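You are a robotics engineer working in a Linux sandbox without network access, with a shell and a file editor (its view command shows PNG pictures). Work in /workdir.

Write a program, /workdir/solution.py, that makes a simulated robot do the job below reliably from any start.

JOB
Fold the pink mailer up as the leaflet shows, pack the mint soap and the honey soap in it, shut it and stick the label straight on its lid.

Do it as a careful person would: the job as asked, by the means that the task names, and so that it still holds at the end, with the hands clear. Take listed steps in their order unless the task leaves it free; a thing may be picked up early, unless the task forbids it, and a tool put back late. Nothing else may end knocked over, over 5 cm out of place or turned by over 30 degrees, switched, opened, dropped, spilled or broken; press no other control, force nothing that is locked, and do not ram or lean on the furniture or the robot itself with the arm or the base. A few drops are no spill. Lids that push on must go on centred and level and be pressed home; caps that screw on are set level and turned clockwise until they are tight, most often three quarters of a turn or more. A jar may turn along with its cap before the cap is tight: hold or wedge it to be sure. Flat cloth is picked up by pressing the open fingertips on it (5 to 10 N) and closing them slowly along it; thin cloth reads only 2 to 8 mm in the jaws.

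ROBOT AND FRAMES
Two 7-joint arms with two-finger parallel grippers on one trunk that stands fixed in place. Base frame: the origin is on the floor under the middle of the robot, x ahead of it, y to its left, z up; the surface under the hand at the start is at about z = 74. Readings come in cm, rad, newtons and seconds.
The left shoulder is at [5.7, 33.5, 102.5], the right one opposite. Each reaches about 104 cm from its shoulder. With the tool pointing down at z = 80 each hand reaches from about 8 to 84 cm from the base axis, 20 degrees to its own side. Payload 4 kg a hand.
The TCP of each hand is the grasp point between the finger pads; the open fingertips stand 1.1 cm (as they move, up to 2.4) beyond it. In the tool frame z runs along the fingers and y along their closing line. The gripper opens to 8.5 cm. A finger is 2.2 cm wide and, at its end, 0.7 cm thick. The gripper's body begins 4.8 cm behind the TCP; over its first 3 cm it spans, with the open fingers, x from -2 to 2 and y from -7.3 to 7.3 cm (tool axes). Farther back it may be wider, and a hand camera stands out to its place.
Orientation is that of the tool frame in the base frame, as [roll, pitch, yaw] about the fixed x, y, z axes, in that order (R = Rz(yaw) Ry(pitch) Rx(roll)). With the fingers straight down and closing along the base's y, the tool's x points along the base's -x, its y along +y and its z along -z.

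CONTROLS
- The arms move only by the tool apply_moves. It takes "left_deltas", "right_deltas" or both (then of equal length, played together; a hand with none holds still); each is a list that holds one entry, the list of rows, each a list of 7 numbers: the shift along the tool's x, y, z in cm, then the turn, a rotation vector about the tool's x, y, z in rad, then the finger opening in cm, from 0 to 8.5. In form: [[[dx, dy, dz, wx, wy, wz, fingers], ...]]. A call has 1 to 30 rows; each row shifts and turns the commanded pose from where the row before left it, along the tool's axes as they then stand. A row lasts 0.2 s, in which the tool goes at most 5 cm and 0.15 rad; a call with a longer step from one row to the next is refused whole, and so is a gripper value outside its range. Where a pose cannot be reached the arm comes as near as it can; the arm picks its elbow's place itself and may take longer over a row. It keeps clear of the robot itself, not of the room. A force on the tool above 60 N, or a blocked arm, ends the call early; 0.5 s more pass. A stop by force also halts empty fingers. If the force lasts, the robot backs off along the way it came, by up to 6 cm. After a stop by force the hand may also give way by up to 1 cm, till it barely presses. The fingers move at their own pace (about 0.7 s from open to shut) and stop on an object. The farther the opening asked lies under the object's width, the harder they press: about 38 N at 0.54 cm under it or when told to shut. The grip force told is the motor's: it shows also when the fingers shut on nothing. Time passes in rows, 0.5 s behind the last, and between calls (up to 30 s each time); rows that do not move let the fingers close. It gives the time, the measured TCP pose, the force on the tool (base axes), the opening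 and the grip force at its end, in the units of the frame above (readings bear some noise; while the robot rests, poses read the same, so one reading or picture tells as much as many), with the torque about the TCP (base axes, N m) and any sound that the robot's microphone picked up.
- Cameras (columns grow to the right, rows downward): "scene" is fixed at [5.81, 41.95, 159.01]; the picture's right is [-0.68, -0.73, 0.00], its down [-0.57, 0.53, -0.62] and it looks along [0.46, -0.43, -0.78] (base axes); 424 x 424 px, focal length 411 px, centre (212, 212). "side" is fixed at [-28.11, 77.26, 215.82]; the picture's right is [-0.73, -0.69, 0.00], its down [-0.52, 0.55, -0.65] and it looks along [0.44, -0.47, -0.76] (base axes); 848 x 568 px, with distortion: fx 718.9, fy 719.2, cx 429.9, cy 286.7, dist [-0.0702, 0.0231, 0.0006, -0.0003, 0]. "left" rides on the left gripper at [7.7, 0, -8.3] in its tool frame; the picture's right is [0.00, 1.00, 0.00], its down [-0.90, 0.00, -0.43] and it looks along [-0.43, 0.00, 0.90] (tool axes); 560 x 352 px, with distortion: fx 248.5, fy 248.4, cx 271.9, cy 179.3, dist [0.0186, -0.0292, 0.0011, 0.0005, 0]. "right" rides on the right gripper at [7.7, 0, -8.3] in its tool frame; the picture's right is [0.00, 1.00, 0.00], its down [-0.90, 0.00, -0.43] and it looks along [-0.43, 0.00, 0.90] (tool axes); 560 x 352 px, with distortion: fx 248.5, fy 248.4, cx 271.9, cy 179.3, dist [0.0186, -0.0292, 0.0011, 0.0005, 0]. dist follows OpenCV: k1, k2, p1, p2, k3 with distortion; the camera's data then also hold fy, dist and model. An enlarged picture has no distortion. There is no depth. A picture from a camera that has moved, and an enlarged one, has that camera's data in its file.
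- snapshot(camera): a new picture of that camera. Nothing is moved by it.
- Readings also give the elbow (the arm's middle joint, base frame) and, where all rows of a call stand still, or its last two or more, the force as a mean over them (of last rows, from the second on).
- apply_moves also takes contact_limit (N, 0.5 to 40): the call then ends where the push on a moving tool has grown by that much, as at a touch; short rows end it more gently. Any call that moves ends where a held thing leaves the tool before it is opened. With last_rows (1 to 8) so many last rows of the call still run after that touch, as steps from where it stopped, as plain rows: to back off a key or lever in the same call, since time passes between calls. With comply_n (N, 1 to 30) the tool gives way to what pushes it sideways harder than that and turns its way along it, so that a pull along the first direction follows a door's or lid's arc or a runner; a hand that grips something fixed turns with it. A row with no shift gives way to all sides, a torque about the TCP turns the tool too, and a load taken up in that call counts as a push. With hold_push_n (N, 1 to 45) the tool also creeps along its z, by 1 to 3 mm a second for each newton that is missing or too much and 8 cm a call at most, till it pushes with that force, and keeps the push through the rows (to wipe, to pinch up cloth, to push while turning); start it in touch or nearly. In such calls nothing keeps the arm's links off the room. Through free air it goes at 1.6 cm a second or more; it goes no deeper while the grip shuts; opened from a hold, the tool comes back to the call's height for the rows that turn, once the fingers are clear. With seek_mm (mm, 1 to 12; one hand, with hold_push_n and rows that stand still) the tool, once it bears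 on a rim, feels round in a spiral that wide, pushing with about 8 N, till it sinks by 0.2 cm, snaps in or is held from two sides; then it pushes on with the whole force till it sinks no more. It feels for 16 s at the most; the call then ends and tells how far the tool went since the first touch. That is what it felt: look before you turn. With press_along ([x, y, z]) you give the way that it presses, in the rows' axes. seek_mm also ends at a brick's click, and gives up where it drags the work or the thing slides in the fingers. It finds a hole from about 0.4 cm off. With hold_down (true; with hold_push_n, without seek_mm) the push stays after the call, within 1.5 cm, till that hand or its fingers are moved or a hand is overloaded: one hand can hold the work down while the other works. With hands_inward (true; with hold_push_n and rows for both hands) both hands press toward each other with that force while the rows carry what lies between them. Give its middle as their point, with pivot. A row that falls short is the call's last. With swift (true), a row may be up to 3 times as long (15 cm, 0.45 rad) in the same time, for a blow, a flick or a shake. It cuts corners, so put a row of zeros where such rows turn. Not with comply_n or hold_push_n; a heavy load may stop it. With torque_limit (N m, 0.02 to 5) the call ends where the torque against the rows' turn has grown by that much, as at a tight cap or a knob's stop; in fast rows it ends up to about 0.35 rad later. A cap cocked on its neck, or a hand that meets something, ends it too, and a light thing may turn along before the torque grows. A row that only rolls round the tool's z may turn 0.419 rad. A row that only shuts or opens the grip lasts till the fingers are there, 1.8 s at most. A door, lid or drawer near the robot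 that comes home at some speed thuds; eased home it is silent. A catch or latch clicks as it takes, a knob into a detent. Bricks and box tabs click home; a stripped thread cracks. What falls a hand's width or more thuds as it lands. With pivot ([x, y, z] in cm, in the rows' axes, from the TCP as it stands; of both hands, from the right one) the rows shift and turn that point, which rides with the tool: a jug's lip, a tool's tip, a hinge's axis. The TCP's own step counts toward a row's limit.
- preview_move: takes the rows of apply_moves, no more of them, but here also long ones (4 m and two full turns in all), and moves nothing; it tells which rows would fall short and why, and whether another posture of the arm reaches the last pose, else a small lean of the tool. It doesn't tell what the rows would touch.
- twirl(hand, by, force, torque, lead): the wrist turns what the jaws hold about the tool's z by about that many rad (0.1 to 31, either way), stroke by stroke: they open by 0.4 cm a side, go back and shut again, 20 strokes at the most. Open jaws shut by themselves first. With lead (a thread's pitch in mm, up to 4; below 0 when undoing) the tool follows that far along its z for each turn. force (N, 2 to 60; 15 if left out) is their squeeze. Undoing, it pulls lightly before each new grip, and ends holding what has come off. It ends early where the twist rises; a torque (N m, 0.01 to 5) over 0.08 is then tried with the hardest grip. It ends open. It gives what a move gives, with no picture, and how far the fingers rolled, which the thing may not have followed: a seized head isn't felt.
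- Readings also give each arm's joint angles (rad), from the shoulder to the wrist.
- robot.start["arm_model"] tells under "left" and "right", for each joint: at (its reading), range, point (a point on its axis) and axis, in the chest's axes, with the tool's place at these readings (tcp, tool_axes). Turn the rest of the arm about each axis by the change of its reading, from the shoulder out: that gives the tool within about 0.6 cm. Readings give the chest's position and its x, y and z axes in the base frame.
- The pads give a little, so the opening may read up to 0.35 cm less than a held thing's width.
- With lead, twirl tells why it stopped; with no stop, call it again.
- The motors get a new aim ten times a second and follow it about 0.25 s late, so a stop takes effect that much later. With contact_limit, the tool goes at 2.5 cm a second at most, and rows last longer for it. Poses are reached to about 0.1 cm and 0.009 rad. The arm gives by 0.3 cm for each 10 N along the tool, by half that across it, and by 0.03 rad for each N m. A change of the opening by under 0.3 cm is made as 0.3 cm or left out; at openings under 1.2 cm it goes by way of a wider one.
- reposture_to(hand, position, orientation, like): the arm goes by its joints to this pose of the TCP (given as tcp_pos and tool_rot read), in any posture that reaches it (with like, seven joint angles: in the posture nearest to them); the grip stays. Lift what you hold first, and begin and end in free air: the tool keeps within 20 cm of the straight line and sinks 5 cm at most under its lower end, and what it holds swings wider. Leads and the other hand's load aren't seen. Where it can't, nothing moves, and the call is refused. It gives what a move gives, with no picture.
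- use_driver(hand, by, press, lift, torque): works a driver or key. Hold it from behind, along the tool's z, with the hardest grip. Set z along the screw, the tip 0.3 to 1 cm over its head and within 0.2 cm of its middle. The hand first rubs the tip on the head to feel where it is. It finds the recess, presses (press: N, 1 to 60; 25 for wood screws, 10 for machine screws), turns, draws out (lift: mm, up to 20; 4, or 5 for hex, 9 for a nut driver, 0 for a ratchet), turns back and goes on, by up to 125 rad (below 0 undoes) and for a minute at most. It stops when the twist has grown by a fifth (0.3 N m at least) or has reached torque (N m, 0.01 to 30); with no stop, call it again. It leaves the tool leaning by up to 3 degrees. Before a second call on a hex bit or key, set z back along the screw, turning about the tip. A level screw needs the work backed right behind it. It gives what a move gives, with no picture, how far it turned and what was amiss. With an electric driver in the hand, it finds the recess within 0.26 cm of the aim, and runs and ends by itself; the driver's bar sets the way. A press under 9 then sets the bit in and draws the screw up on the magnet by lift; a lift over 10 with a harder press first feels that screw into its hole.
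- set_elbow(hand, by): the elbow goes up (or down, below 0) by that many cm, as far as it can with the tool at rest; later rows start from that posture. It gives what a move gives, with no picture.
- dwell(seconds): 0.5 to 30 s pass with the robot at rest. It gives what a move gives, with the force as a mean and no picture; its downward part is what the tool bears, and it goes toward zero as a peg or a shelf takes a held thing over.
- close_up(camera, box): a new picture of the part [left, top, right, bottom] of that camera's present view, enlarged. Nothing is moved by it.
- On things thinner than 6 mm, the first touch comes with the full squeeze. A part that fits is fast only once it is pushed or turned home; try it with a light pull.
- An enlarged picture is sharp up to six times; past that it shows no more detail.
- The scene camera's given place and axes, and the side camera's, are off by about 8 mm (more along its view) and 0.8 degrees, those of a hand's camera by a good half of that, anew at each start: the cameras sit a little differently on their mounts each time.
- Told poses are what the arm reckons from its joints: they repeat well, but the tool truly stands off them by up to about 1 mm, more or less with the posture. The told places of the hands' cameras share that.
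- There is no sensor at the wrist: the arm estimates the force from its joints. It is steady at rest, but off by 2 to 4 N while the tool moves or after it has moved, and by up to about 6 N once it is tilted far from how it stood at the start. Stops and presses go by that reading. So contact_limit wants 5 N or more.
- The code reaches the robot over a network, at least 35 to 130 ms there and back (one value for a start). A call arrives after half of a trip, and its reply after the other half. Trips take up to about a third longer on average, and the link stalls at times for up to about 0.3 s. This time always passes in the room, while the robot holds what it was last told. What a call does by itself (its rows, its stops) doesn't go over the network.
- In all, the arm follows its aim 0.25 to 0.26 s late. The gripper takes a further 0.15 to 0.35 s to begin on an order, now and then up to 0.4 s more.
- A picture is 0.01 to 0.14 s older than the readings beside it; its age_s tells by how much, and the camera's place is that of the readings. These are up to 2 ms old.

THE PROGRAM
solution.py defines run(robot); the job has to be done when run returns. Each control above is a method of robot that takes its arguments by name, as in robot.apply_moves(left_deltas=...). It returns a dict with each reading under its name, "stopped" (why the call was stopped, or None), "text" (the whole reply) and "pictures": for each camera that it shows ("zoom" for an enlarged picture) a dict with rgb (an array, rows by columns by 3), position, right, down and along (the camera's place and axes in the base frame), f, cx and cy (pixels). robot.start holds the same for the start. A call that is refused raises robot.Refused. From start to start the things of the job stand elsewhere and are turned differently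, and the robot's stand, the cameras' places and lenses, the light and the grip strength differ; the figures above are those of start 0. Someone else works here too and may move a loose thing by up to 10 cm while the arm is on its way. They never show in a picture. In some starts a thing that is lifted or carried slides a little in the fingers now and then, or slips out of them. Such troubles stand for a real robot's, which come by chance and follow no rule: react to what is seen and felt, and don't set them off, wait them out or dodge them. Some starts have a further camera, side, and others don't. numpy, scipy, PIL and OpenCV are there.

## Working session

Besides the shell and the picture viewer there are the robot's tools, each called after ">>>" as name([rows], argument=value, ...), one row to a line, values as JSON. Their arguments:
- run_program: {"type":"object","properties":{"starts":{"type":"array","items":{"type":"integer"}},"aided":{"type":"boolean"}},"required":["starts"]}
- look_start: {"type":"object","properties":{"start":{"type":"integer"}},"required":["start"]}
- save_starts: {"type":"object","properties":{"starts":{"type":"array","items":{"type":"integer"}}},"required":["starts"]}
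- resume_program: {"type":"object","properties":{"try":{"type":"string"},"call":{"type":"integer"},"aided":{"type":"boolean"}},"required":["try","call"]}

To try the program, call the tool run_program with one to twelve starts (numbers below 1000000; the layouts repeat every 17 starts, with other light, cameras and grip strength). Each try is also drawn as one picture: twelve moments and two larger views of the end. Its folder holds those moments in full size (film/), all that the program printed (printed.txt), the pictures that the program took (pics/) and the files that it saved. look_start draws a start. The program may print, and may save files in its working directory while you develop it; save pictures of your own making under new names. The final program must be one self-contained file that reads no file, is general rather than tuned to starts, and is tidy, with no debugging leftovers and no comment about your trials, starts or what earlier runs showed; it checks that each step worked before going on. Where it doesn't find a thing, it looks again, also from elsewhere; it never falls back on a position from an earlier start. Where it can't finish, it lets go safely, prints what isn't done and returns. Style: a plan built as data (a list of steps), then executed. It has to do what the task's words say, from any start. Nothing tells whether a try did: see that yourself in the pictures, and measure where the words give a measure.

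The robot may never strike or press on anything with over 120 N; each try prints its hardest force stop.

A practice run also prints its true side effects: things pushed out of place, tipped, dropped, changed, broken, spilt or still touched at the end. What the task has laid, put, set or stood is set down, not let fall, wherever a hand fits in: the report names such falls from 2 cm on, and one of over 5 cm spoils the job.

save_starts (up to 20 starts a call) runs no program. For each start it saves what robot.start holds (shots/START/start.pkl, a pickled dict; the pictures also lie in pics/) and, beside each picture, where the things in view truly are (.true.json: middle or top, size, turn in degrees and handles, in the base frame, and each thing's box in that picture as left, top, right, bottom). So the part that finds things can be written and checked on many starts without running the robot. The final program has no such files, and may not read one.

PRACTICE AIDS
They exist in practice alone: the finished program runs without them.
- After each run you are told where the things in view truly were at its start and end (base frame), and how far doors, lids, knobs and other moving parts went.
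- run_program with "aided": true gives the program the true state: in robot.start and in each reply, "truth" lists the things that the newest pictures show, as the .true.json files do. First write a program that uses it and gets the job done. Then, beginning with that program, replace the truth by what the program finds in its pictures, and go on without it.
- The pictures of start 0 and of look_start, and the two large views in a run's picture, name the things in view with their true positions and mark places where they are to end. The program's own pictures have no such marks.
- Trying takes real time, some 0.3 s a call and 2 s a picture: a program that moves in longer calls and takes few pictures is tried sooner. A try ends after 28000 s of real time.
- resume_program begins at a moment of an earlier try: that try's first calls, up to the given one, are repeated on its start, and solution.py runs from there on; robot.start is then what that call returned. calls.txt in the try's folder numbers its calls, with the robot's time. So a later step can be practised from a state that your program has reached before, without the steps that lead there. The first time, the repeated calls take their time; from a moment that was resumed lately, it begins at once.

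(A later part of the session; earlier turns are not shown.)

```bash
cd /workdir && cat src/1_geometry.py src/3_hands.py
```

```text
"""Fold the pink mailer, pack both soaps, shut the lid and stick the label on it.

Lengths are in cm and angles in degrees. A side is +1 (left) or -1 (right).

A hand pose is the array [x, y, z, heading, lean x, lean y, opening]: the place of the fingertips,
the direction of the hand's camera side, and the way the wrist leans off the vertical.
The mailer's own frame sits under the middle of its floor, with X toward the lid and Y to the left.
"""
import math
from collections import namedtuple
from contextlib import contextmanager, suppress
from functools import partial

import cv2
import numpy as np
from scipy.spatial.transform import Rotation

LEFT, RIGHT = 1, -1
BOTH = (LEFT, RIGHT)
NAME = {LEFT: 'left', RIGHT: 'right'}
UP = np.array([0.0, 0.0, 1.0])


class Trouble(Exception):
    """A step cannot go on as it was planned."""


# ---------------------------------------------------------------- poses and frames

def sin(angle):
    return math.sin(math.radians(angle))


def cos(angle):
    return math.cos(math.radians(angle))


def wrap(angle, middle=0.0):
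    return middle + (angle - middle + 180) % 360 - 180


def turn(vector):
    return Rotation.from_rotvec(vector, degrees=True).as_matrix()


def pose(x, y, z, heading, lean_x=0.0, lean_y=0.0, opening=0.0):
    return np.array([x, y, z, heading, lean_x, lean_y, opening], float)


def shifted(q, shift):
    return np.r_[q[:3] + shift, q[3:]]


def opened(q, opening):
    return np.r_[q[:6], opening]


def tool_axes(q):
    return turn([-q[5], q[4], 0]) @ turn(UP * q[3]) @ np.diag([1.0, -1.0, -1.0])


def offset(q, x=0.0, y=0.0, z=0.0):
    """The pose that has the point (x, y, z) of its tool axes where q has the middle of its fingertips."""
    return shifted(q, -tool_axes(q) @ [x, y, z])


def finger_length(opening):
    """How far the fingertips, which swing on their links, stand beyond the TCP."""
    return math.sqrt(5.75 ** 2 - (opening / 2 - 0.55) ** 2) - 3.32


def to_tcp(q):
    axes = tool_axes(q)
    return q[:3] - axes[:, 2] * finger_length(q[6]), axes


def from_tcp(point, axes, opening, heading_near):
    up = -axes[:, 2]
    flat = max(math.hypot(up[0], up[1]), 1e-9)
    lean = math.degrees(math.atan2(flat, up[2])) * up[:2] / flat
    ahead = turn([-lean[1], lean[0], 0]).T @ axes[:, 0]
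    heading = wrap(math.degrees(math.atan2(ahead[1], ahead[0])), heading_near)
    return np.r_[point - up * finger_length(opening), heading, lean, opening]


def swung(q, centre, vector):
    """The pose q turned about a point by a rotation vector."""
    point, axes = to_tcp(q)
    return from_tcp(centre + turn(vector) @ (point - centre), turn(vector) @ axes, q[6], q[3])


class Frame:
    """A level frame."""

    def __init__(self, x, y, z, yaw):
        self.origin = np.array([x, y, z], float)
        self.yaw = wrap(yaw)
        self.axes = turn(UP * yaw)

    def points(self, local):
        return self.origin + np.asarray(local, float) @ self.axes.T

    def local(self, points):
        return (points - self.origin) @ self.axes

    def pose(self, side, x, y, z, heading, lean_x=0.0, lean_y=0.0, opening=0.0):
        """A pose given in this frame as for the left hand, and mirrored for the right one."""
        lean = self.axes[:2, :2] @ [lean_x, side * lean_y]
        return pose(*self.points([x, side * y, z]), side * heading + self.yaw, *lean, opening)

    def state(self):
        return dict(zip('xyz', self.origin), yaw=self.yaw)

    @staticmethod
    def of(state):
        return Frame(state['x'], state['y'], state['z'], state['yaw'])


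# ---------------------------------------------------------------- the shapes of the things

TABLE = 74.0
CARD = 0.16
FRONT, BACK, LID, TUCK = -4.91, 4.9, 10.52, 20.06
EAR, OUTER, TOP, INNER, WING = 8.86, 9.09, 14.68, 15.16, 8.26
FRONT_EDGE, TUCK_EDGE, SIDE_EDGE = -10.46, 25.25, 20.7
BOX_HEIGHT = 5.72
SOAP_LENGTH, SOAP_WIDTH, SOAP_HEIGHT = 7.0, 4.8, 2.0
LABEL_LENGTH, LABEL_WIDTH, LABEL_HEIGHT = 7.0, 5.8, 7.5

Part = namedtuple('Part', 'colour corners parent hinge axis', defaults=(None, None, None))


def prism(outline, low, high):
    return np.array([(x, y, z) for z in (low, high) for x, y in outline], float)


def both_sides(half):
    return half + [(x, -y) for x, y in half[::-1]]


def oblong(x0, x1, width):
    return both_sides([(x0, width / 2), (x1, width / 2)])


def mailer_parts():
    """The panels as they lie in the flat blank, each after the one that it is hinged to; the floor can tip off the table."""
    def panel(outline, parent, hinge, axis):
        return Part('pink', prism(outline, 0, CARD), parent, np.r_[hinge, CARD / 2], np.r_[axis, 0.0])

    parts = {
        'floor': panel(oblong(FRONT, BACK, 2 * OUTER), None, (BACK, 0), (0, 1)),
        'front': panel(oblong(FRONT_EDGE, FRONT, 2 * EAR), 'floor', (FRONT, 0), (0, 1)),
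        'back': panel(oblong(BACK, LID, 2 * EAR), 'floor', (BACK, 0), (0, -1)),
        'lid': panel(oblong(LID, TUCK, 2 * WING), 'back', (LID, 0), (0, -1)),
        'tuck': panel(both_sides([(TUCK, 7.9), (23.1, 7.9), (24.6, 7.25), (TUCK_EDGE, 5.7)]), 'lid', (TUCK, 0), (0, -1)),
    }
    ear = [(10.46, EAR), (10.2, 11.0), (8.85, 13.4), (5.15, 13.4), (5.15, EAR)]
    wing = [(10.7, WING), (10.8, 9.2), (11.15, 10.0), (11.72, 10.8), (12.48, 11.5), (13.5, 12.3),
            (14.7, 13.03), (17.9, 13.03), (19.7, WING)]
    for side, name in NAME.items():
        for flap, parent, crease, outline in (
                ('front ear', 'front', EAR, [(-x, y) for x, y in ear]),
                ('back ear', 'back', EAR, ear),
                ('outer', 'floor', OUTER, [(-5, OUTER), (-5, TOP), (5, TOP), (5, OUTER)]),
                ('top', name + ' outer', TOP, [(-4.85, TOP), (-4.85, INNER), (4.85, INNER), (4.85, TOP)]),
                ('inner', name + ' top', INNER, [(-4.7, INNER), (-4.4, SIDE_EDGE), (4.4, SIDE_EDGE), (4.7, INNER)]),
                ('wing', 'lid', WING, wing)):
            parts[f'{name} {flap}'] = panel([(x, side * y) for x, y in outline], parent, (0, side * crease), (side, 0))
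    return parts


def soap_parts(colour):
    return {'soap': Part(colour, prism(oblong(-SOAP_LENGTH / 2, SOAP_LENGTH / 2, SOAP_WIDTH), 0, SOAP_HEIGHT))}


def label_strip(x0, x1, *joint):
    return Part('white', prism(oblong(x0, x1, LABEL_WIDTH), -0.01, 0.01), *joint)


MAILER = mailer_parts()
LABEL = {'label': label_strip(-LABEL_LENGTH / 2, LABEL_LENGTH / 2)}
HELD_LABEL = {'roll': label_strip(-0.02, 0, None, np.zeros(3), np.array([cos(20), 0, -sin(20)])),
              'slope': label_strip(-2.5, 0, 'roll', np.zeros(3), np.array([0, 1.0, 0])),
              'bend': label_strip(-LABEL_LENGTH, -2.5, 'slope', np.array([-2.5, 0, 0]), np.array([0, 1.0, 0]))}
STAND = {'foot': Part('dark', prism(oblong(-1.55, 8.45, 10), -LABEL_HEIGHT, 1.5 - LABEL_HEIGHT)),
         **{x: Part('wood', prism(oblong(x - 1, x + 1, 14), -LABEL_HEIGHT, 0.1 - LABEL_HEIGHT)) for x in (-4.5, 11.5)}}


def corners(parts, state):
    """Every part's corners in the base frame; the state holds x, y, z, yaw and the angles of folded hinges."""
    frame = Frame.of(state)
    placed = {None: (frame.axes, frame.origin)}
    for name, part in parts.items():
        axes, origin = placed[part.parent]
        if state.get(name):
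            fold = turn(part.axis * state[name])
            axes, origin = axes @ fold, origin + axes @ (part.hinge - fold @ part.hinge)
        placed[name] = axes, origin
    return [part.corners @ placed[name][0].T + placed[name][1] for name, part in parts.items()]


# ---------------------------------------------------------------- the arms

class Arm:
    """An arm's kinematics, to choose roomy postures and to tell what is in reach."""

    EASY = np.array([-0.2, 0.55, -0.8, 1.45, 0.4, 1.3, 2.45])
    LEVEL = np.array([0.0, 1.3, -0.9, 2.0, 0.2, -0.8, 2.2])

    def __init__(self, start, side):
        model = start['arm_model'][NAME[side]]
        chest, chest_axes = np.array(start['chest position']), np.array(start['chest axes'])
        self.side = side
        self.zero, self.limits = np.array(model['at']), np.array(model['range'])
        self.points = chest + np.array(model['point']) @ chest_axes
        self.axes = np.array(model['axis']) @ chest_axes
        self.axes /= np.linalg.norm(self.axes, axis=1)[:, None]
        self.tcp = chest + np.array(model['tcp']) @ chest_axes
        self.tool = (np.array(model['tool_axes']) @ chest_axes).T
        self.shoulder = self.points[1]

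    def stretch(self, q):
        """How far the wrist, 33 cm behind the fingertips, stands from the shoulder."""
        return np.linalg.norm(offset(q, z=33)[:3] - self.shoulder)

    def forward(self, joints):
        rotation, shift, points, axes = np.eye(3), np.zeros(3), [], []
        turns = Rotation.from_rotvec(self.axes * (joints - self.zero)[:, None]).as_matrix()
        for point, axis, own in zip(self.points, self.axes, turns):
            points.append(rotation @ point + shift)
            axes.append(rotation @ axis)
            shift, rotation = shift + rotation @ (point - own @ point), rotation @ own
        return rotation @ self.tcp + shift, rotation @ self.tool, np.array(points), np.array(axes)

    def solve(self, q, joints):
        """Joint angles for the pose, found from the given ones on, and by how much they miss it."""
        goal, goal_axes = to_tcp(q)
        for round_ in range(20):
            tcp, tool, points, axes = self.forward(joints)
            error = np.r_[(goal - tcp) / 30, Rotation.from_matrix(goal_axes @ tool.T).as_rotvec()]
            slopes = np.vstack([np.cross(axes, tcp - points).T / 30, axes.T])
            inverse = slopes.T @ np.linalg.inv(slopes @ slopes.T + 1e-3 * np.eye(6))
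            change = inverse @ error
            if round_ < 12:
                change += (np.eye(7) - inverse @ slopes) @ ((self.EASY - joints) * [0.2, 0.2, 0.2, 0, 0.06, 0.06, 0])
            joints = joints + change * min(1, 0.4 / (np.abs(change).max() + 1e-9))
            joints = np.clip(joints, self.limits[:, 0] + 0.03, self.limits[:, 1] - 0.03)
        return joints, 30 * np.linalg.norm(error)

    def posture(self, q):
        """The posture that the arm comes to on a smooth way from its easy one, unless the wrist flips over on that way."""
        easy, joints = pose(45, self.side * 28, 102, -90 * self.side, opening=q[6]), self.EASY
        for share in np.linspace(0, 1, 5):
            joints, miss = self.solve(easy + (q - easy) * share, joints)
        return min((joints, miss), self.solve(q, self.LEVEL), key=lambda found: round(found[1] + max(abs(found[0][4]) - 1.6, 0), 1))

    def ease(self, q):
        """About how many cm the pose keeps from the limits of reach and joints, and the wrist from the robot's mast."""
        joints, miss = self.posture(q)
        slack = np.minimum(joints - self.limits[:, 0], self.limits[:, 1] - joints).min()
        mast = np.hypot(*(offset(q, z=33)[:2] - [-6, 0]))
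        return min(self.stretch(q) - 26, 71 - self.stretch(q), 25 * slack, mast - 12) - 3 * miss


class Hands:
    """Moves the hands along lists of poses and keeps what they were last told and what they read."""

    def __init__(self, robot):
        self.robot = robot
        self.reading = robot.start
        self.arms = {side: Arm(robot.start, side) for side in BOTH}
        self.aim = {side: self.measured(side, -45 * side) for side in BOTH}
        self.heard = ''

    def width(self, side):
        return self.reading[NAME[side] + '_grip_width']

    def force(self, side):
        return np.array(self.reading[NAME[side] + '_wrist_force'])

    def measured(self, side, heading_near):
        axes = Rotation.from_euler('xyz', self.reading[NAME[side] + '_tool_rot']).as_matrix()
        return from_tcp(np.array(self.reading[NAME[side] + '_tcp_pos']), axes, np.clip(self.width(side), 0, 8.5), heading_near)

    def wait(self, seconds):
        self.reading = self.robot.dwell(seconds=seconds)

    def reposture(self, side, q):
        """Go through free air to a pose, in a roomy posture; the fingers stay as they are."""
        q = opened(q, self.aim[side][6])
        point, axes = to_tcp(q)
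        try:
            self.reading = self.robot.reposture_to(hand=NAME[side], position=point.tolist(),
                                                   orientation=Rotation.from_matrix(axes).as_euler('xyz').tolist(),
                                                   like=self.arms[side].posture(q)[0].tolist())
        except self.robot.Refused:
            return self.move(side, q)
        self.aim[side] = q
        if self.reading['stopped']:
            self.take_stock()
            raise Trouble(f'the {NAME[side]} arm was stopped: {self.reading["stopped"]}')

    def take_stock(self):
        """After a stop the hands aim at where they stand."""
        for side, aim in self.aim.items():
            self.aim[side] = opened(self.measured(side, aim[3]), aim[6])

    def rows(self, ways, step, most_turn):
        """The poses of each hand row by row, such that the hands pass their waypoints together."""
        rows = {side: [self.aim[side]] for side in ways}
        for index in range(max(len(way) for way in ways.values())):
            legs = {side: (rows[side][-1], way[min(index, len(way) - 1)]) for side, way in ways.items()}
            count = max(1, *(math.ceil(np.linalg.norm(b[:3] - a[:3]) / step - 1e-6) for a, b in legs.values()))
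            while any(Rotation.from_matrix(tool_axes(u).T @ tool_axes(v)).magnitude() > math.radians(most_turn)
                      for a, b in legs.values() for u, v in zip(np.linspace(a, b, count + 1), np.linspace(a, b, count + 1)[1:])):
                count += 1 + count // 8
            for side, (a, b) in legs.items():
                rows[side].extend(np.linspace(a, b, count + 1)[1:])
        return rows

    def move(self, side, way, other=None, step=4.0, most_turn=8.2, settle=0):
        """Move one hand, or both, through the poses, by at most step and most_turn a row; settle adds still rows."""
        ways = {hand: np.atleast_2d(poses) for hand, poses in ((side, way), (-side, other)) if poses is not None}
        rows = {hand: poses + poses[-1:] * settle for hand, poses in self.rows(ways, step, most_turn).items()}
        for first in range(0, len(rows[side]) - 1, 30):
            batch = {hand: poses[first:first + 31] for hand, poses in rows.items()}
            try:
                self.reading = self.robot.apply_moves(**{NAME[hand] + '_deltas': [self.deltas(poses)] for hand, poses in batch.items()})
            except self.robot.Refused as refusal:
                raise Trouble(f'a move was refused: {refusal}')
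            self.heard += self.reading['text']
            self.aim.update({hand: poses[-1] for hand, poses in batch.items()})
            stop = self.reading['stopped'] or ('a pose is out of reach' if 'out of reach' in self.reading['text'] else None)
            if stop:
                self.take_stock()
                if 'left the tool' not in stop:
                    raise Trouble(stop)
                passed = np.argmin([np.linalg.norm(q[:3] - self.aim[side][:3]) for q in batch[side]])
                rest = {hand: poses[min(first + passed + 1, len(poses) - 1):] for hand, poses in rows.items()}
                return self.move(side, rest[side], rest.get(-side), step, most_turn)

    @staticmethod
    def deltas(poses):
        tcps = [to_tcp(q) for q in poses]
        return [np.r_[axes.T @ (goal - point), Rotation.from_matrix(axes.T @ goal_axes).as_rotvec(), q[6]].tolist()
                for (point, axes), (goal, goal_axes), q in zip(tcps, tcps[1:], poses[1:])]

    def grip(self, side, opening, settle=2):
        self.move(side, opened(self.aim[side], opening), settle=settle)

    def lift(self, side, height, step=4.0):
        self.move(side, shifted(self.aim[side], UP * height), step=step)

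    def back_off(self, side, distance):
        self.move(side, offset(self.aim[side], z=distance))
```

```bash
cd /workdir; cat dev/hooks.py dev/build.sh
```

```text
# ================================================================ development hooks
import pickle, json, os, time, traceback
np.set_printoptions(precision=1, suppress=True, linewidth=220)
CFG = json.load(open('/workdir/dev/cfg.json'))
TRUE_NAME = {'front wall': 'front', 'back wall': 'back', 'lid': 'lid', 'tuck flap': 'tuck'}
for _n in ('left', 'right'):
    TRUE_NAME.update({f'{_n} front ear': f'{_n} front ear', f'{_n} back ear': f'{_n} back ear', f'{_n} outer wall': f'{_n} outer',
                      f'{_n} wall top': f'{_n} top', f'{_n} inner wall': f'{_n} inner', f'{_n} lid wing': f'{_n} wing'})
short = lambda n: ''.join(w[0] for w in n.split()) if ' ' in n else n[0].upper()


class Spy:
    def __init__(s, robot):
        s.r = robot; s.calls = 0; s.T = {}; s.Refused = robot.Refused; s.start = robot.start; s.time = 0; s.job = None; s.pic = 0; s.peak = 0

    def __getattr__(s, name):
        def call(**kw):
            s.calls += 1
            out = getattr(s.r, name)(**kw)
            s.time = out.get('time', s.time)
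            if name in ('snapshot', 'close_up'): s.pic = s.calls
            for t in out.get('truth', []): s.T[t['name']] = dict(t, when=s.calls)
            if name in ('apply_moves', 'reposture_to') and STEP[0] >= 17 and s.job.label_hand: print('      joints', np.array(out[NAME[s.job.label_hand] + '_joint angles']), file=LOG)
            if name == 'apply_moves' and s.job and s.job.box:
                F = Frame.of(s.job.box); f = [np.array(out[h + '_wrist_force']) @ F.axes for h in ('left', 'right')]
                s.peak = max(s.peak, *map(np.linalg.norm, f))
                extra = [l[:170] for l in out['text'].split('\n') if l.strip() and not l.startswith(('time', 'left_', 'right_', 'chest', 'left joints', 'right joints', 'stops so far'))]
                where = [f'{fr.name}:{fr.lineno}' for fr in traceback.extract_stack() if fr.name not in ('call', 'move', 'run', 'carry_out', '_carry', '<module>', '_run_code', '_run_module_as_main')]
                line = f'    {s.calls} t{s.time:.0f} {where[-1] if where else ""} ' + ' '.join(h[0] + str(v.round().astype(int)) + 'g%.2f' % out[h + '_grip_width'] for h, v in zip(('left', 'right'), f)) + ' ' + s.angles(s.calls) + ' ' + ' '.join(extra)
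                print(line, file=LOG, flush=True)
                if any('heard' not in e for e in extra): print(line[:60], extra)
            return out
        return call

    def true_box(s, since):
        out = {TRUE_NAME[n[12:]]: t['now'] for n, t in s.T.items() if n[12:] in TRUE_NAME and t['when'] >= since and 'now' in t}
        t = s.T.get('pink mailer')
        if t and t['when'] >= since: out.update(x=t['centre'][0], y=t['centre'][1], yaw=wrap(t['yaw'] + 90), tilt=t['tilt'])
        return out

    def angles(s, since):
        T = s.true_box(since)
        out = ' '.join('%s%.0f' % (short(k), v) for k, v in sorted(T.items()) if k not in ('x', 'y', 'yaw', 'tilt') and abs(v) > 0.6)
        if 'x' in T: out += ' box%s %.0f/%s' % (Frame.of(s.job.box).local(np.array([T['x'], T['y'], 74]))[:2], wrap(T['yaw'] - s.job.box['yaw']), T['tilt'])
        return out


def say(*a):
    if str(a[0]).startswith(('FAILED', 'DONE')): print(*a)
    print(*a, file=LOG, flush=True)


BEST = [None]
_fit, _measure, _glance, _carry = Sight.fit, Job.measure, Job.confirm, carry_out
def fit(self, *a, **k):
    self.last = _fit(self, *a, **k)
    if a[1] is HELD_LABEL and self.last[1] > BEST[0][1]: BEST[0] = self.last
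    return self.last
Sight.fit = fit


def measure(job, views, hinges=()):
    spy = job.robot; before = dict(job.box)
    try: _measure(job, views, hinges)
    finally:
        T = spy.true_box(spy.calls - len(views) + 1); B = job.box
        pickle.dump(dict(before=before, after=B, truth=T, hinges=hinges, n=len(views), mounts=job.sight.mounts), open(f'look_{spy.calls:03d}.pkl', 'wb'))
        err = '' if 'x' not in T else 'err %.2f %.2f %.1f' % (B['x'] - T['x'], B['y'] - T['y'], wrap(B['yaw'] - T['yaw']))
        say(f'  look@{spy.calls} ({B["x"]:.1f} {B["y"]:.1f} {B["yaw"]:.1f}) ag {job.sight.last[1]:.2f}', err,
            ' '.join('%s%.0f/%s' % (short(k), B.get(k, 0), '%.0f' % T[k] if k in T else '?') for k in MAILER if k in B or abs(T.get(k, 0)) > 2))
    if CFG.get('truth'): job.box.update({k: v for k, v in T.items() if k in job.box})
Job.measure = measure


def confirm(job, views, name, parts, colour, state):
    try: return _glance(job, views, name, parts, colour, state)
    finally:
        st, ag = job.sight.last
        print(f'  glance@{job.robot.calls} ag {ag:.2f} d {apart(st, state):.2f} {st["yaw"] - state["yaw"]:.1f} {name}', file=LOG, flush=True)
Job.confirm = confirm


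_edge, _lies, _choose = see_held_label, label_is_laid, choose_label_hand
def true_label(job):
    t = job.robot.T.get('label'); b = job.robot.T.get('pink mailer')
    if not t or not b: return ''
    F = Frame(*b['centre'][:2], 74, b['yaw'] + 90)
    return 'true label %s yaw %.1f tilt %s' % (F.local(np.array(t['centre'])), wrap(t['yaw'] + 90 - F.yaw), t['tilt'])
def see_held_label(job, side):
    BEST[0] = ({'roll': 0}, 0); out = _edge(job, side); say('  edge@%d %.2f %.2f %.1f ag %.2f roll %.0f' % (job.robot.calls, *(out or (9, 9, 99)), BEST[0][1], BEST[0][0]['roll']), true_label(job)); return out
def label_is_laid(job):
    out = _lies(job)
    if not job.label_hand: say('  label', Frame.of(job.box).local(Frame.of(job.label).origin), 'yaw %.1f ag %.2f' % (wrap(job.label['yaw'] - job.box['yaw']), job.sight.last[1]), true_label(job))
    return out
def choose_label_hand(job):
    out = _choose(job); say('  hand', out); return out
PLAN = [s._replace(check=label_is_laid) if s.check is _lies else s for s in PLAN]


_move, _packed = Hands.move, soap_is_packed
STEP = [0]
def move(self, side, way, other=None, *a, **k):
    if STEP[0] in CFG.get('fine', []) and other is None and np.ndim(way) == 2:
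        for q in way: _move(self, side, q, None, *a, **k)
    else: _move(self, side, way, other, *a, **k)
if CFG.get('fine'): Hands.move = move
def soap_is_packed(job, soap):
    out = _packed(job, soap); t = job.robot.T.get(soap + ' soap')
    if out: say('  packed', job.packed[soap], t and Frame.of(job.box).local(np.array(t['centre'])))
    return out
PLAN = [s._replace(check=soap_is_packed) if s.check is _packed else s for s in PLAN]


def run(robot):
    global LOG
    LOG = open('log.txt', 'w')
    spy, first = Spy(robot), 0
    if CFG.get('resume'):
        folder, first = CFG['resume']
        job, spy.calls = pickle.load(open(f'/workdir/runs/{folder}/step_{first}.pkl', 'rb'))
        first = CFG.get('first', first)
        job = thaw(job); vars(job).setdefault('latched', set()); vars(job).setdefault('packed', {}); job.robot = job.hands.robot = spy
    else:
        job = Job(spy)
    spy.job = job
    for index, step in list(enumerate(PLAN))[first:CFG.get('last', 99) + 1]:
        pickle.dump((freeze(job), spy.calls), open(f'step_{index}.pkl', 'wb'))
        say(f'STEP {index} call {spy.calls} t{spy.time:.0f} {step.text}'); spy.peak = 0; STEP[0] = index
        ok = carry_out(job, step)
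        if index == 0 and ok: say('  edges', job.table.near_edge, job.table.far_edge, 'places', round(job.blank_place['x'], 1), round(job.box_place['x'], 1), round(job.box_place['y'], 1))
        print('  peak %.0f' % spy.peak, file=LOG)
        if not ok:
            say('FAILED', step.text); job.let_go(); return
    pickle.dump((freeze(job), spy.calls), open(f'step_{index + 1}.pkl', 'wb'))
    say(f'DONE call {spy.calls} t{spy.time:.0f}')


def freeze(o):
    if type(o) in (Job, Hands, Sight, Table, Arm): return ('obj', type(o).__name__, {k: freeze(v) for k, v in vars(o).items() if k not in ('robot', 'last')})
    if isinstance(o, dict): return {k: freeze(v) for k, v in o.items() if k != 'pictures'}
    return o


def thaw(o):
    if isinstance(o, tuple) and len(o) == 3 and o[0] == 'obj':
        new = object.__new__(globals()[o[1]]); vars(new).update({k: thaw(v) for k, v in o[2].items()}); return new
    if isinstance(o, dict): return {k: thaw(v) for k, v in o.items()}
    return o
#!/bin/bash
# build.sh            -> final program;   build.sh '{json cfg}' -> with development hooks
cd /workdir
cat src/[1-9]*.py > solution.py
if [ -n "$1" ]; then echo "$1" > dev/cfg.json; cat dev/hooks.py >> solution.py; fi
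python3 -m py_compile solution.py && wc -l solution.py
```

```bash
cd /workdir && sed -n 326,352p src/4_job.py; cat src/6_plan.py
```

```text
# ---------------------------------------------------------------- folding the walls

def presser(job, side, x, y, heading, lean_x, lean_y):
    """The pose in which the lower edge of the shut fingertips rests on the flat card."""
    return offset(job.at(side, x, y, CARD, heading, lean_x, lean_y), x=-1.1)


def raise_front(job):
    """Tip the blank up about the held back wall, get a finger under the front wall and press the floor down again."""
    hands = job.hands

    def lead(hinge, radius, angle, lean=0):
        return offset(job.at(RIGHT, hinge - radius * cos(angle), 2.4, radius * sin(angle), -180, -lean, 0), x=-1.1)

    on_back, on_floor = presser(job, LEFT, 8.2, -1.5, -120, 15, 26), presser(job, LEFT, 2.5, -1, -120, 15, 26)
    start, edge = lead(-11, 0, 0), BACK - FRONT_EDGE - 0.55
    job.ready(LEFT, on_back)
    job.ready(RIGHT, start)
    hands.move(LEFT, offset(on_back, z=10), shifted(start, UP * 9), settle=1)
    job.glance()
    if job.box.get('front', 0) < 25:
        hands.move(RIGHT, shifted(start, UP * 0.5))
        job.press(LEFT, on_back, 1.7)
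        hands.move(RIGHT, [shifted(start, -UP * 0.2), shifted(lead(BACK, edge, 0), -UP * 0.2)], step=0.3)
        for angles, step in (((3, 6), 0.25), ((12, 18), 0.5), ((24, 30, 36, 42), 0.7)):
            hands.move(RIGHT, [lead(BACK, edge, angle) for angle in angles], step=step)
        hands.move(RIGHT, [lead(BACK, 17.5, 40), lead(BACK, 18, 20, 15), shifted(lead(-12.5, 0, 0, 25), UP * 1.8)])


# ---------------------------------------------------------------- the plan

Step = namedtuple('Step', 'text action check subject', defaults=((),))
TRIES = 4


def folded(**least):
    """A check that looks at the mailer and tells whether its hinges stand folded by at least these angles."""
    least = {hinge.replace('_', ' '): angle for hinge, angle in least.items()}

    def check(job, *_):
        job.look(*least)
        if any(job.box[hinge] < angle for hinge, angle in least.items()):
            return False
        job.box.update({hinge: 90.0 for hinge in least if hinge not in LOOSE_HINGES})
        return True
    return check


def wall_is_latched(job, side):
    return folded(**{NAME[side] + '_outer': 78})(job) and side in job.latched


PLAN = [
    Step('find the mailer, the soaps and the label', survey, all_found),
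    Step('move the mint soap out of the way', park_soap, out_of_the_way, ('mint',)),
    Step('move the honey soap out of the way', park_soap, out_of_the_way, ('honey',)),
    Step('lay the blank straight', slide_blank, in_place),
    Step('raise the front wall', raise_front, folded(floor=-10, front=65)),
    Step('raise the back wall', raise_back, folded(back=80, front=55)),
    Step('draw the box to its place', draw_box, box_is_drawn),
    Step('fold the left ears in', fold_ears, folded(left_front_ear=40, left_back_ear=40), (LEFT,)),
    Step('fold the right ears in', fold_ears, folded(right_front_ear=40, right_back_ear=40), (RIGHT,)),
    Step('roll the left wall over', build_wall, wall_is_latched, (LEFT,)),
    Step('roll the right wall over', build_wall, wall_is_latched, (RIGHT,)),
    Step('pack the mint soap', pack_soap, soap_is_packed, ('mint',)),
    Step('pack the honey soap', pack_soap, soap_is_packed, ('honey',)),
    Step('fold the right wing in', fold_right_wing, folded(right_wing=70)),
    Step('bend the tuck flap', bend_tuck, folded(tuck=40)),
    Step('fold the left wing in', fold_left_wing, folded(left_wing=70)),
    Step('shut the lid', shut_lid, folded(lid=78, tuck=75)),
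    Step('take the label', take_label, label_is_taken),
    Step('lay the label straight on the lid', lay_label, label_is_laid),
    Step('press the label on', press_label, label_is_straight),
]


def carry_out(job, step):
    """Do a step and check it; do it again while the check fails."""
    job.alarms = 0
    for _ in range(TRIES):
        try:
            step.action(job, *step.subject)
        except Trouble as trouble:
            print(f'{step.text}: {trouble}')
            job.let_go()
        with suppress(Trouble):
            if step.check(job, *step.subject):
                return True
    return False


def run(robot):
    job = Job(robot)
    for index, step in enumerate(PLAN):
        if not carry_out(job, step):
            job.let_go()
            if job.label_hand:
                with suppress(Trouble):
                    return_label(job)
            print('Not done: ' + '; '.join(step.text for step in PLAN[index:]))
            return
    print('The mailer is folded, packed, shut and labelled.')
```

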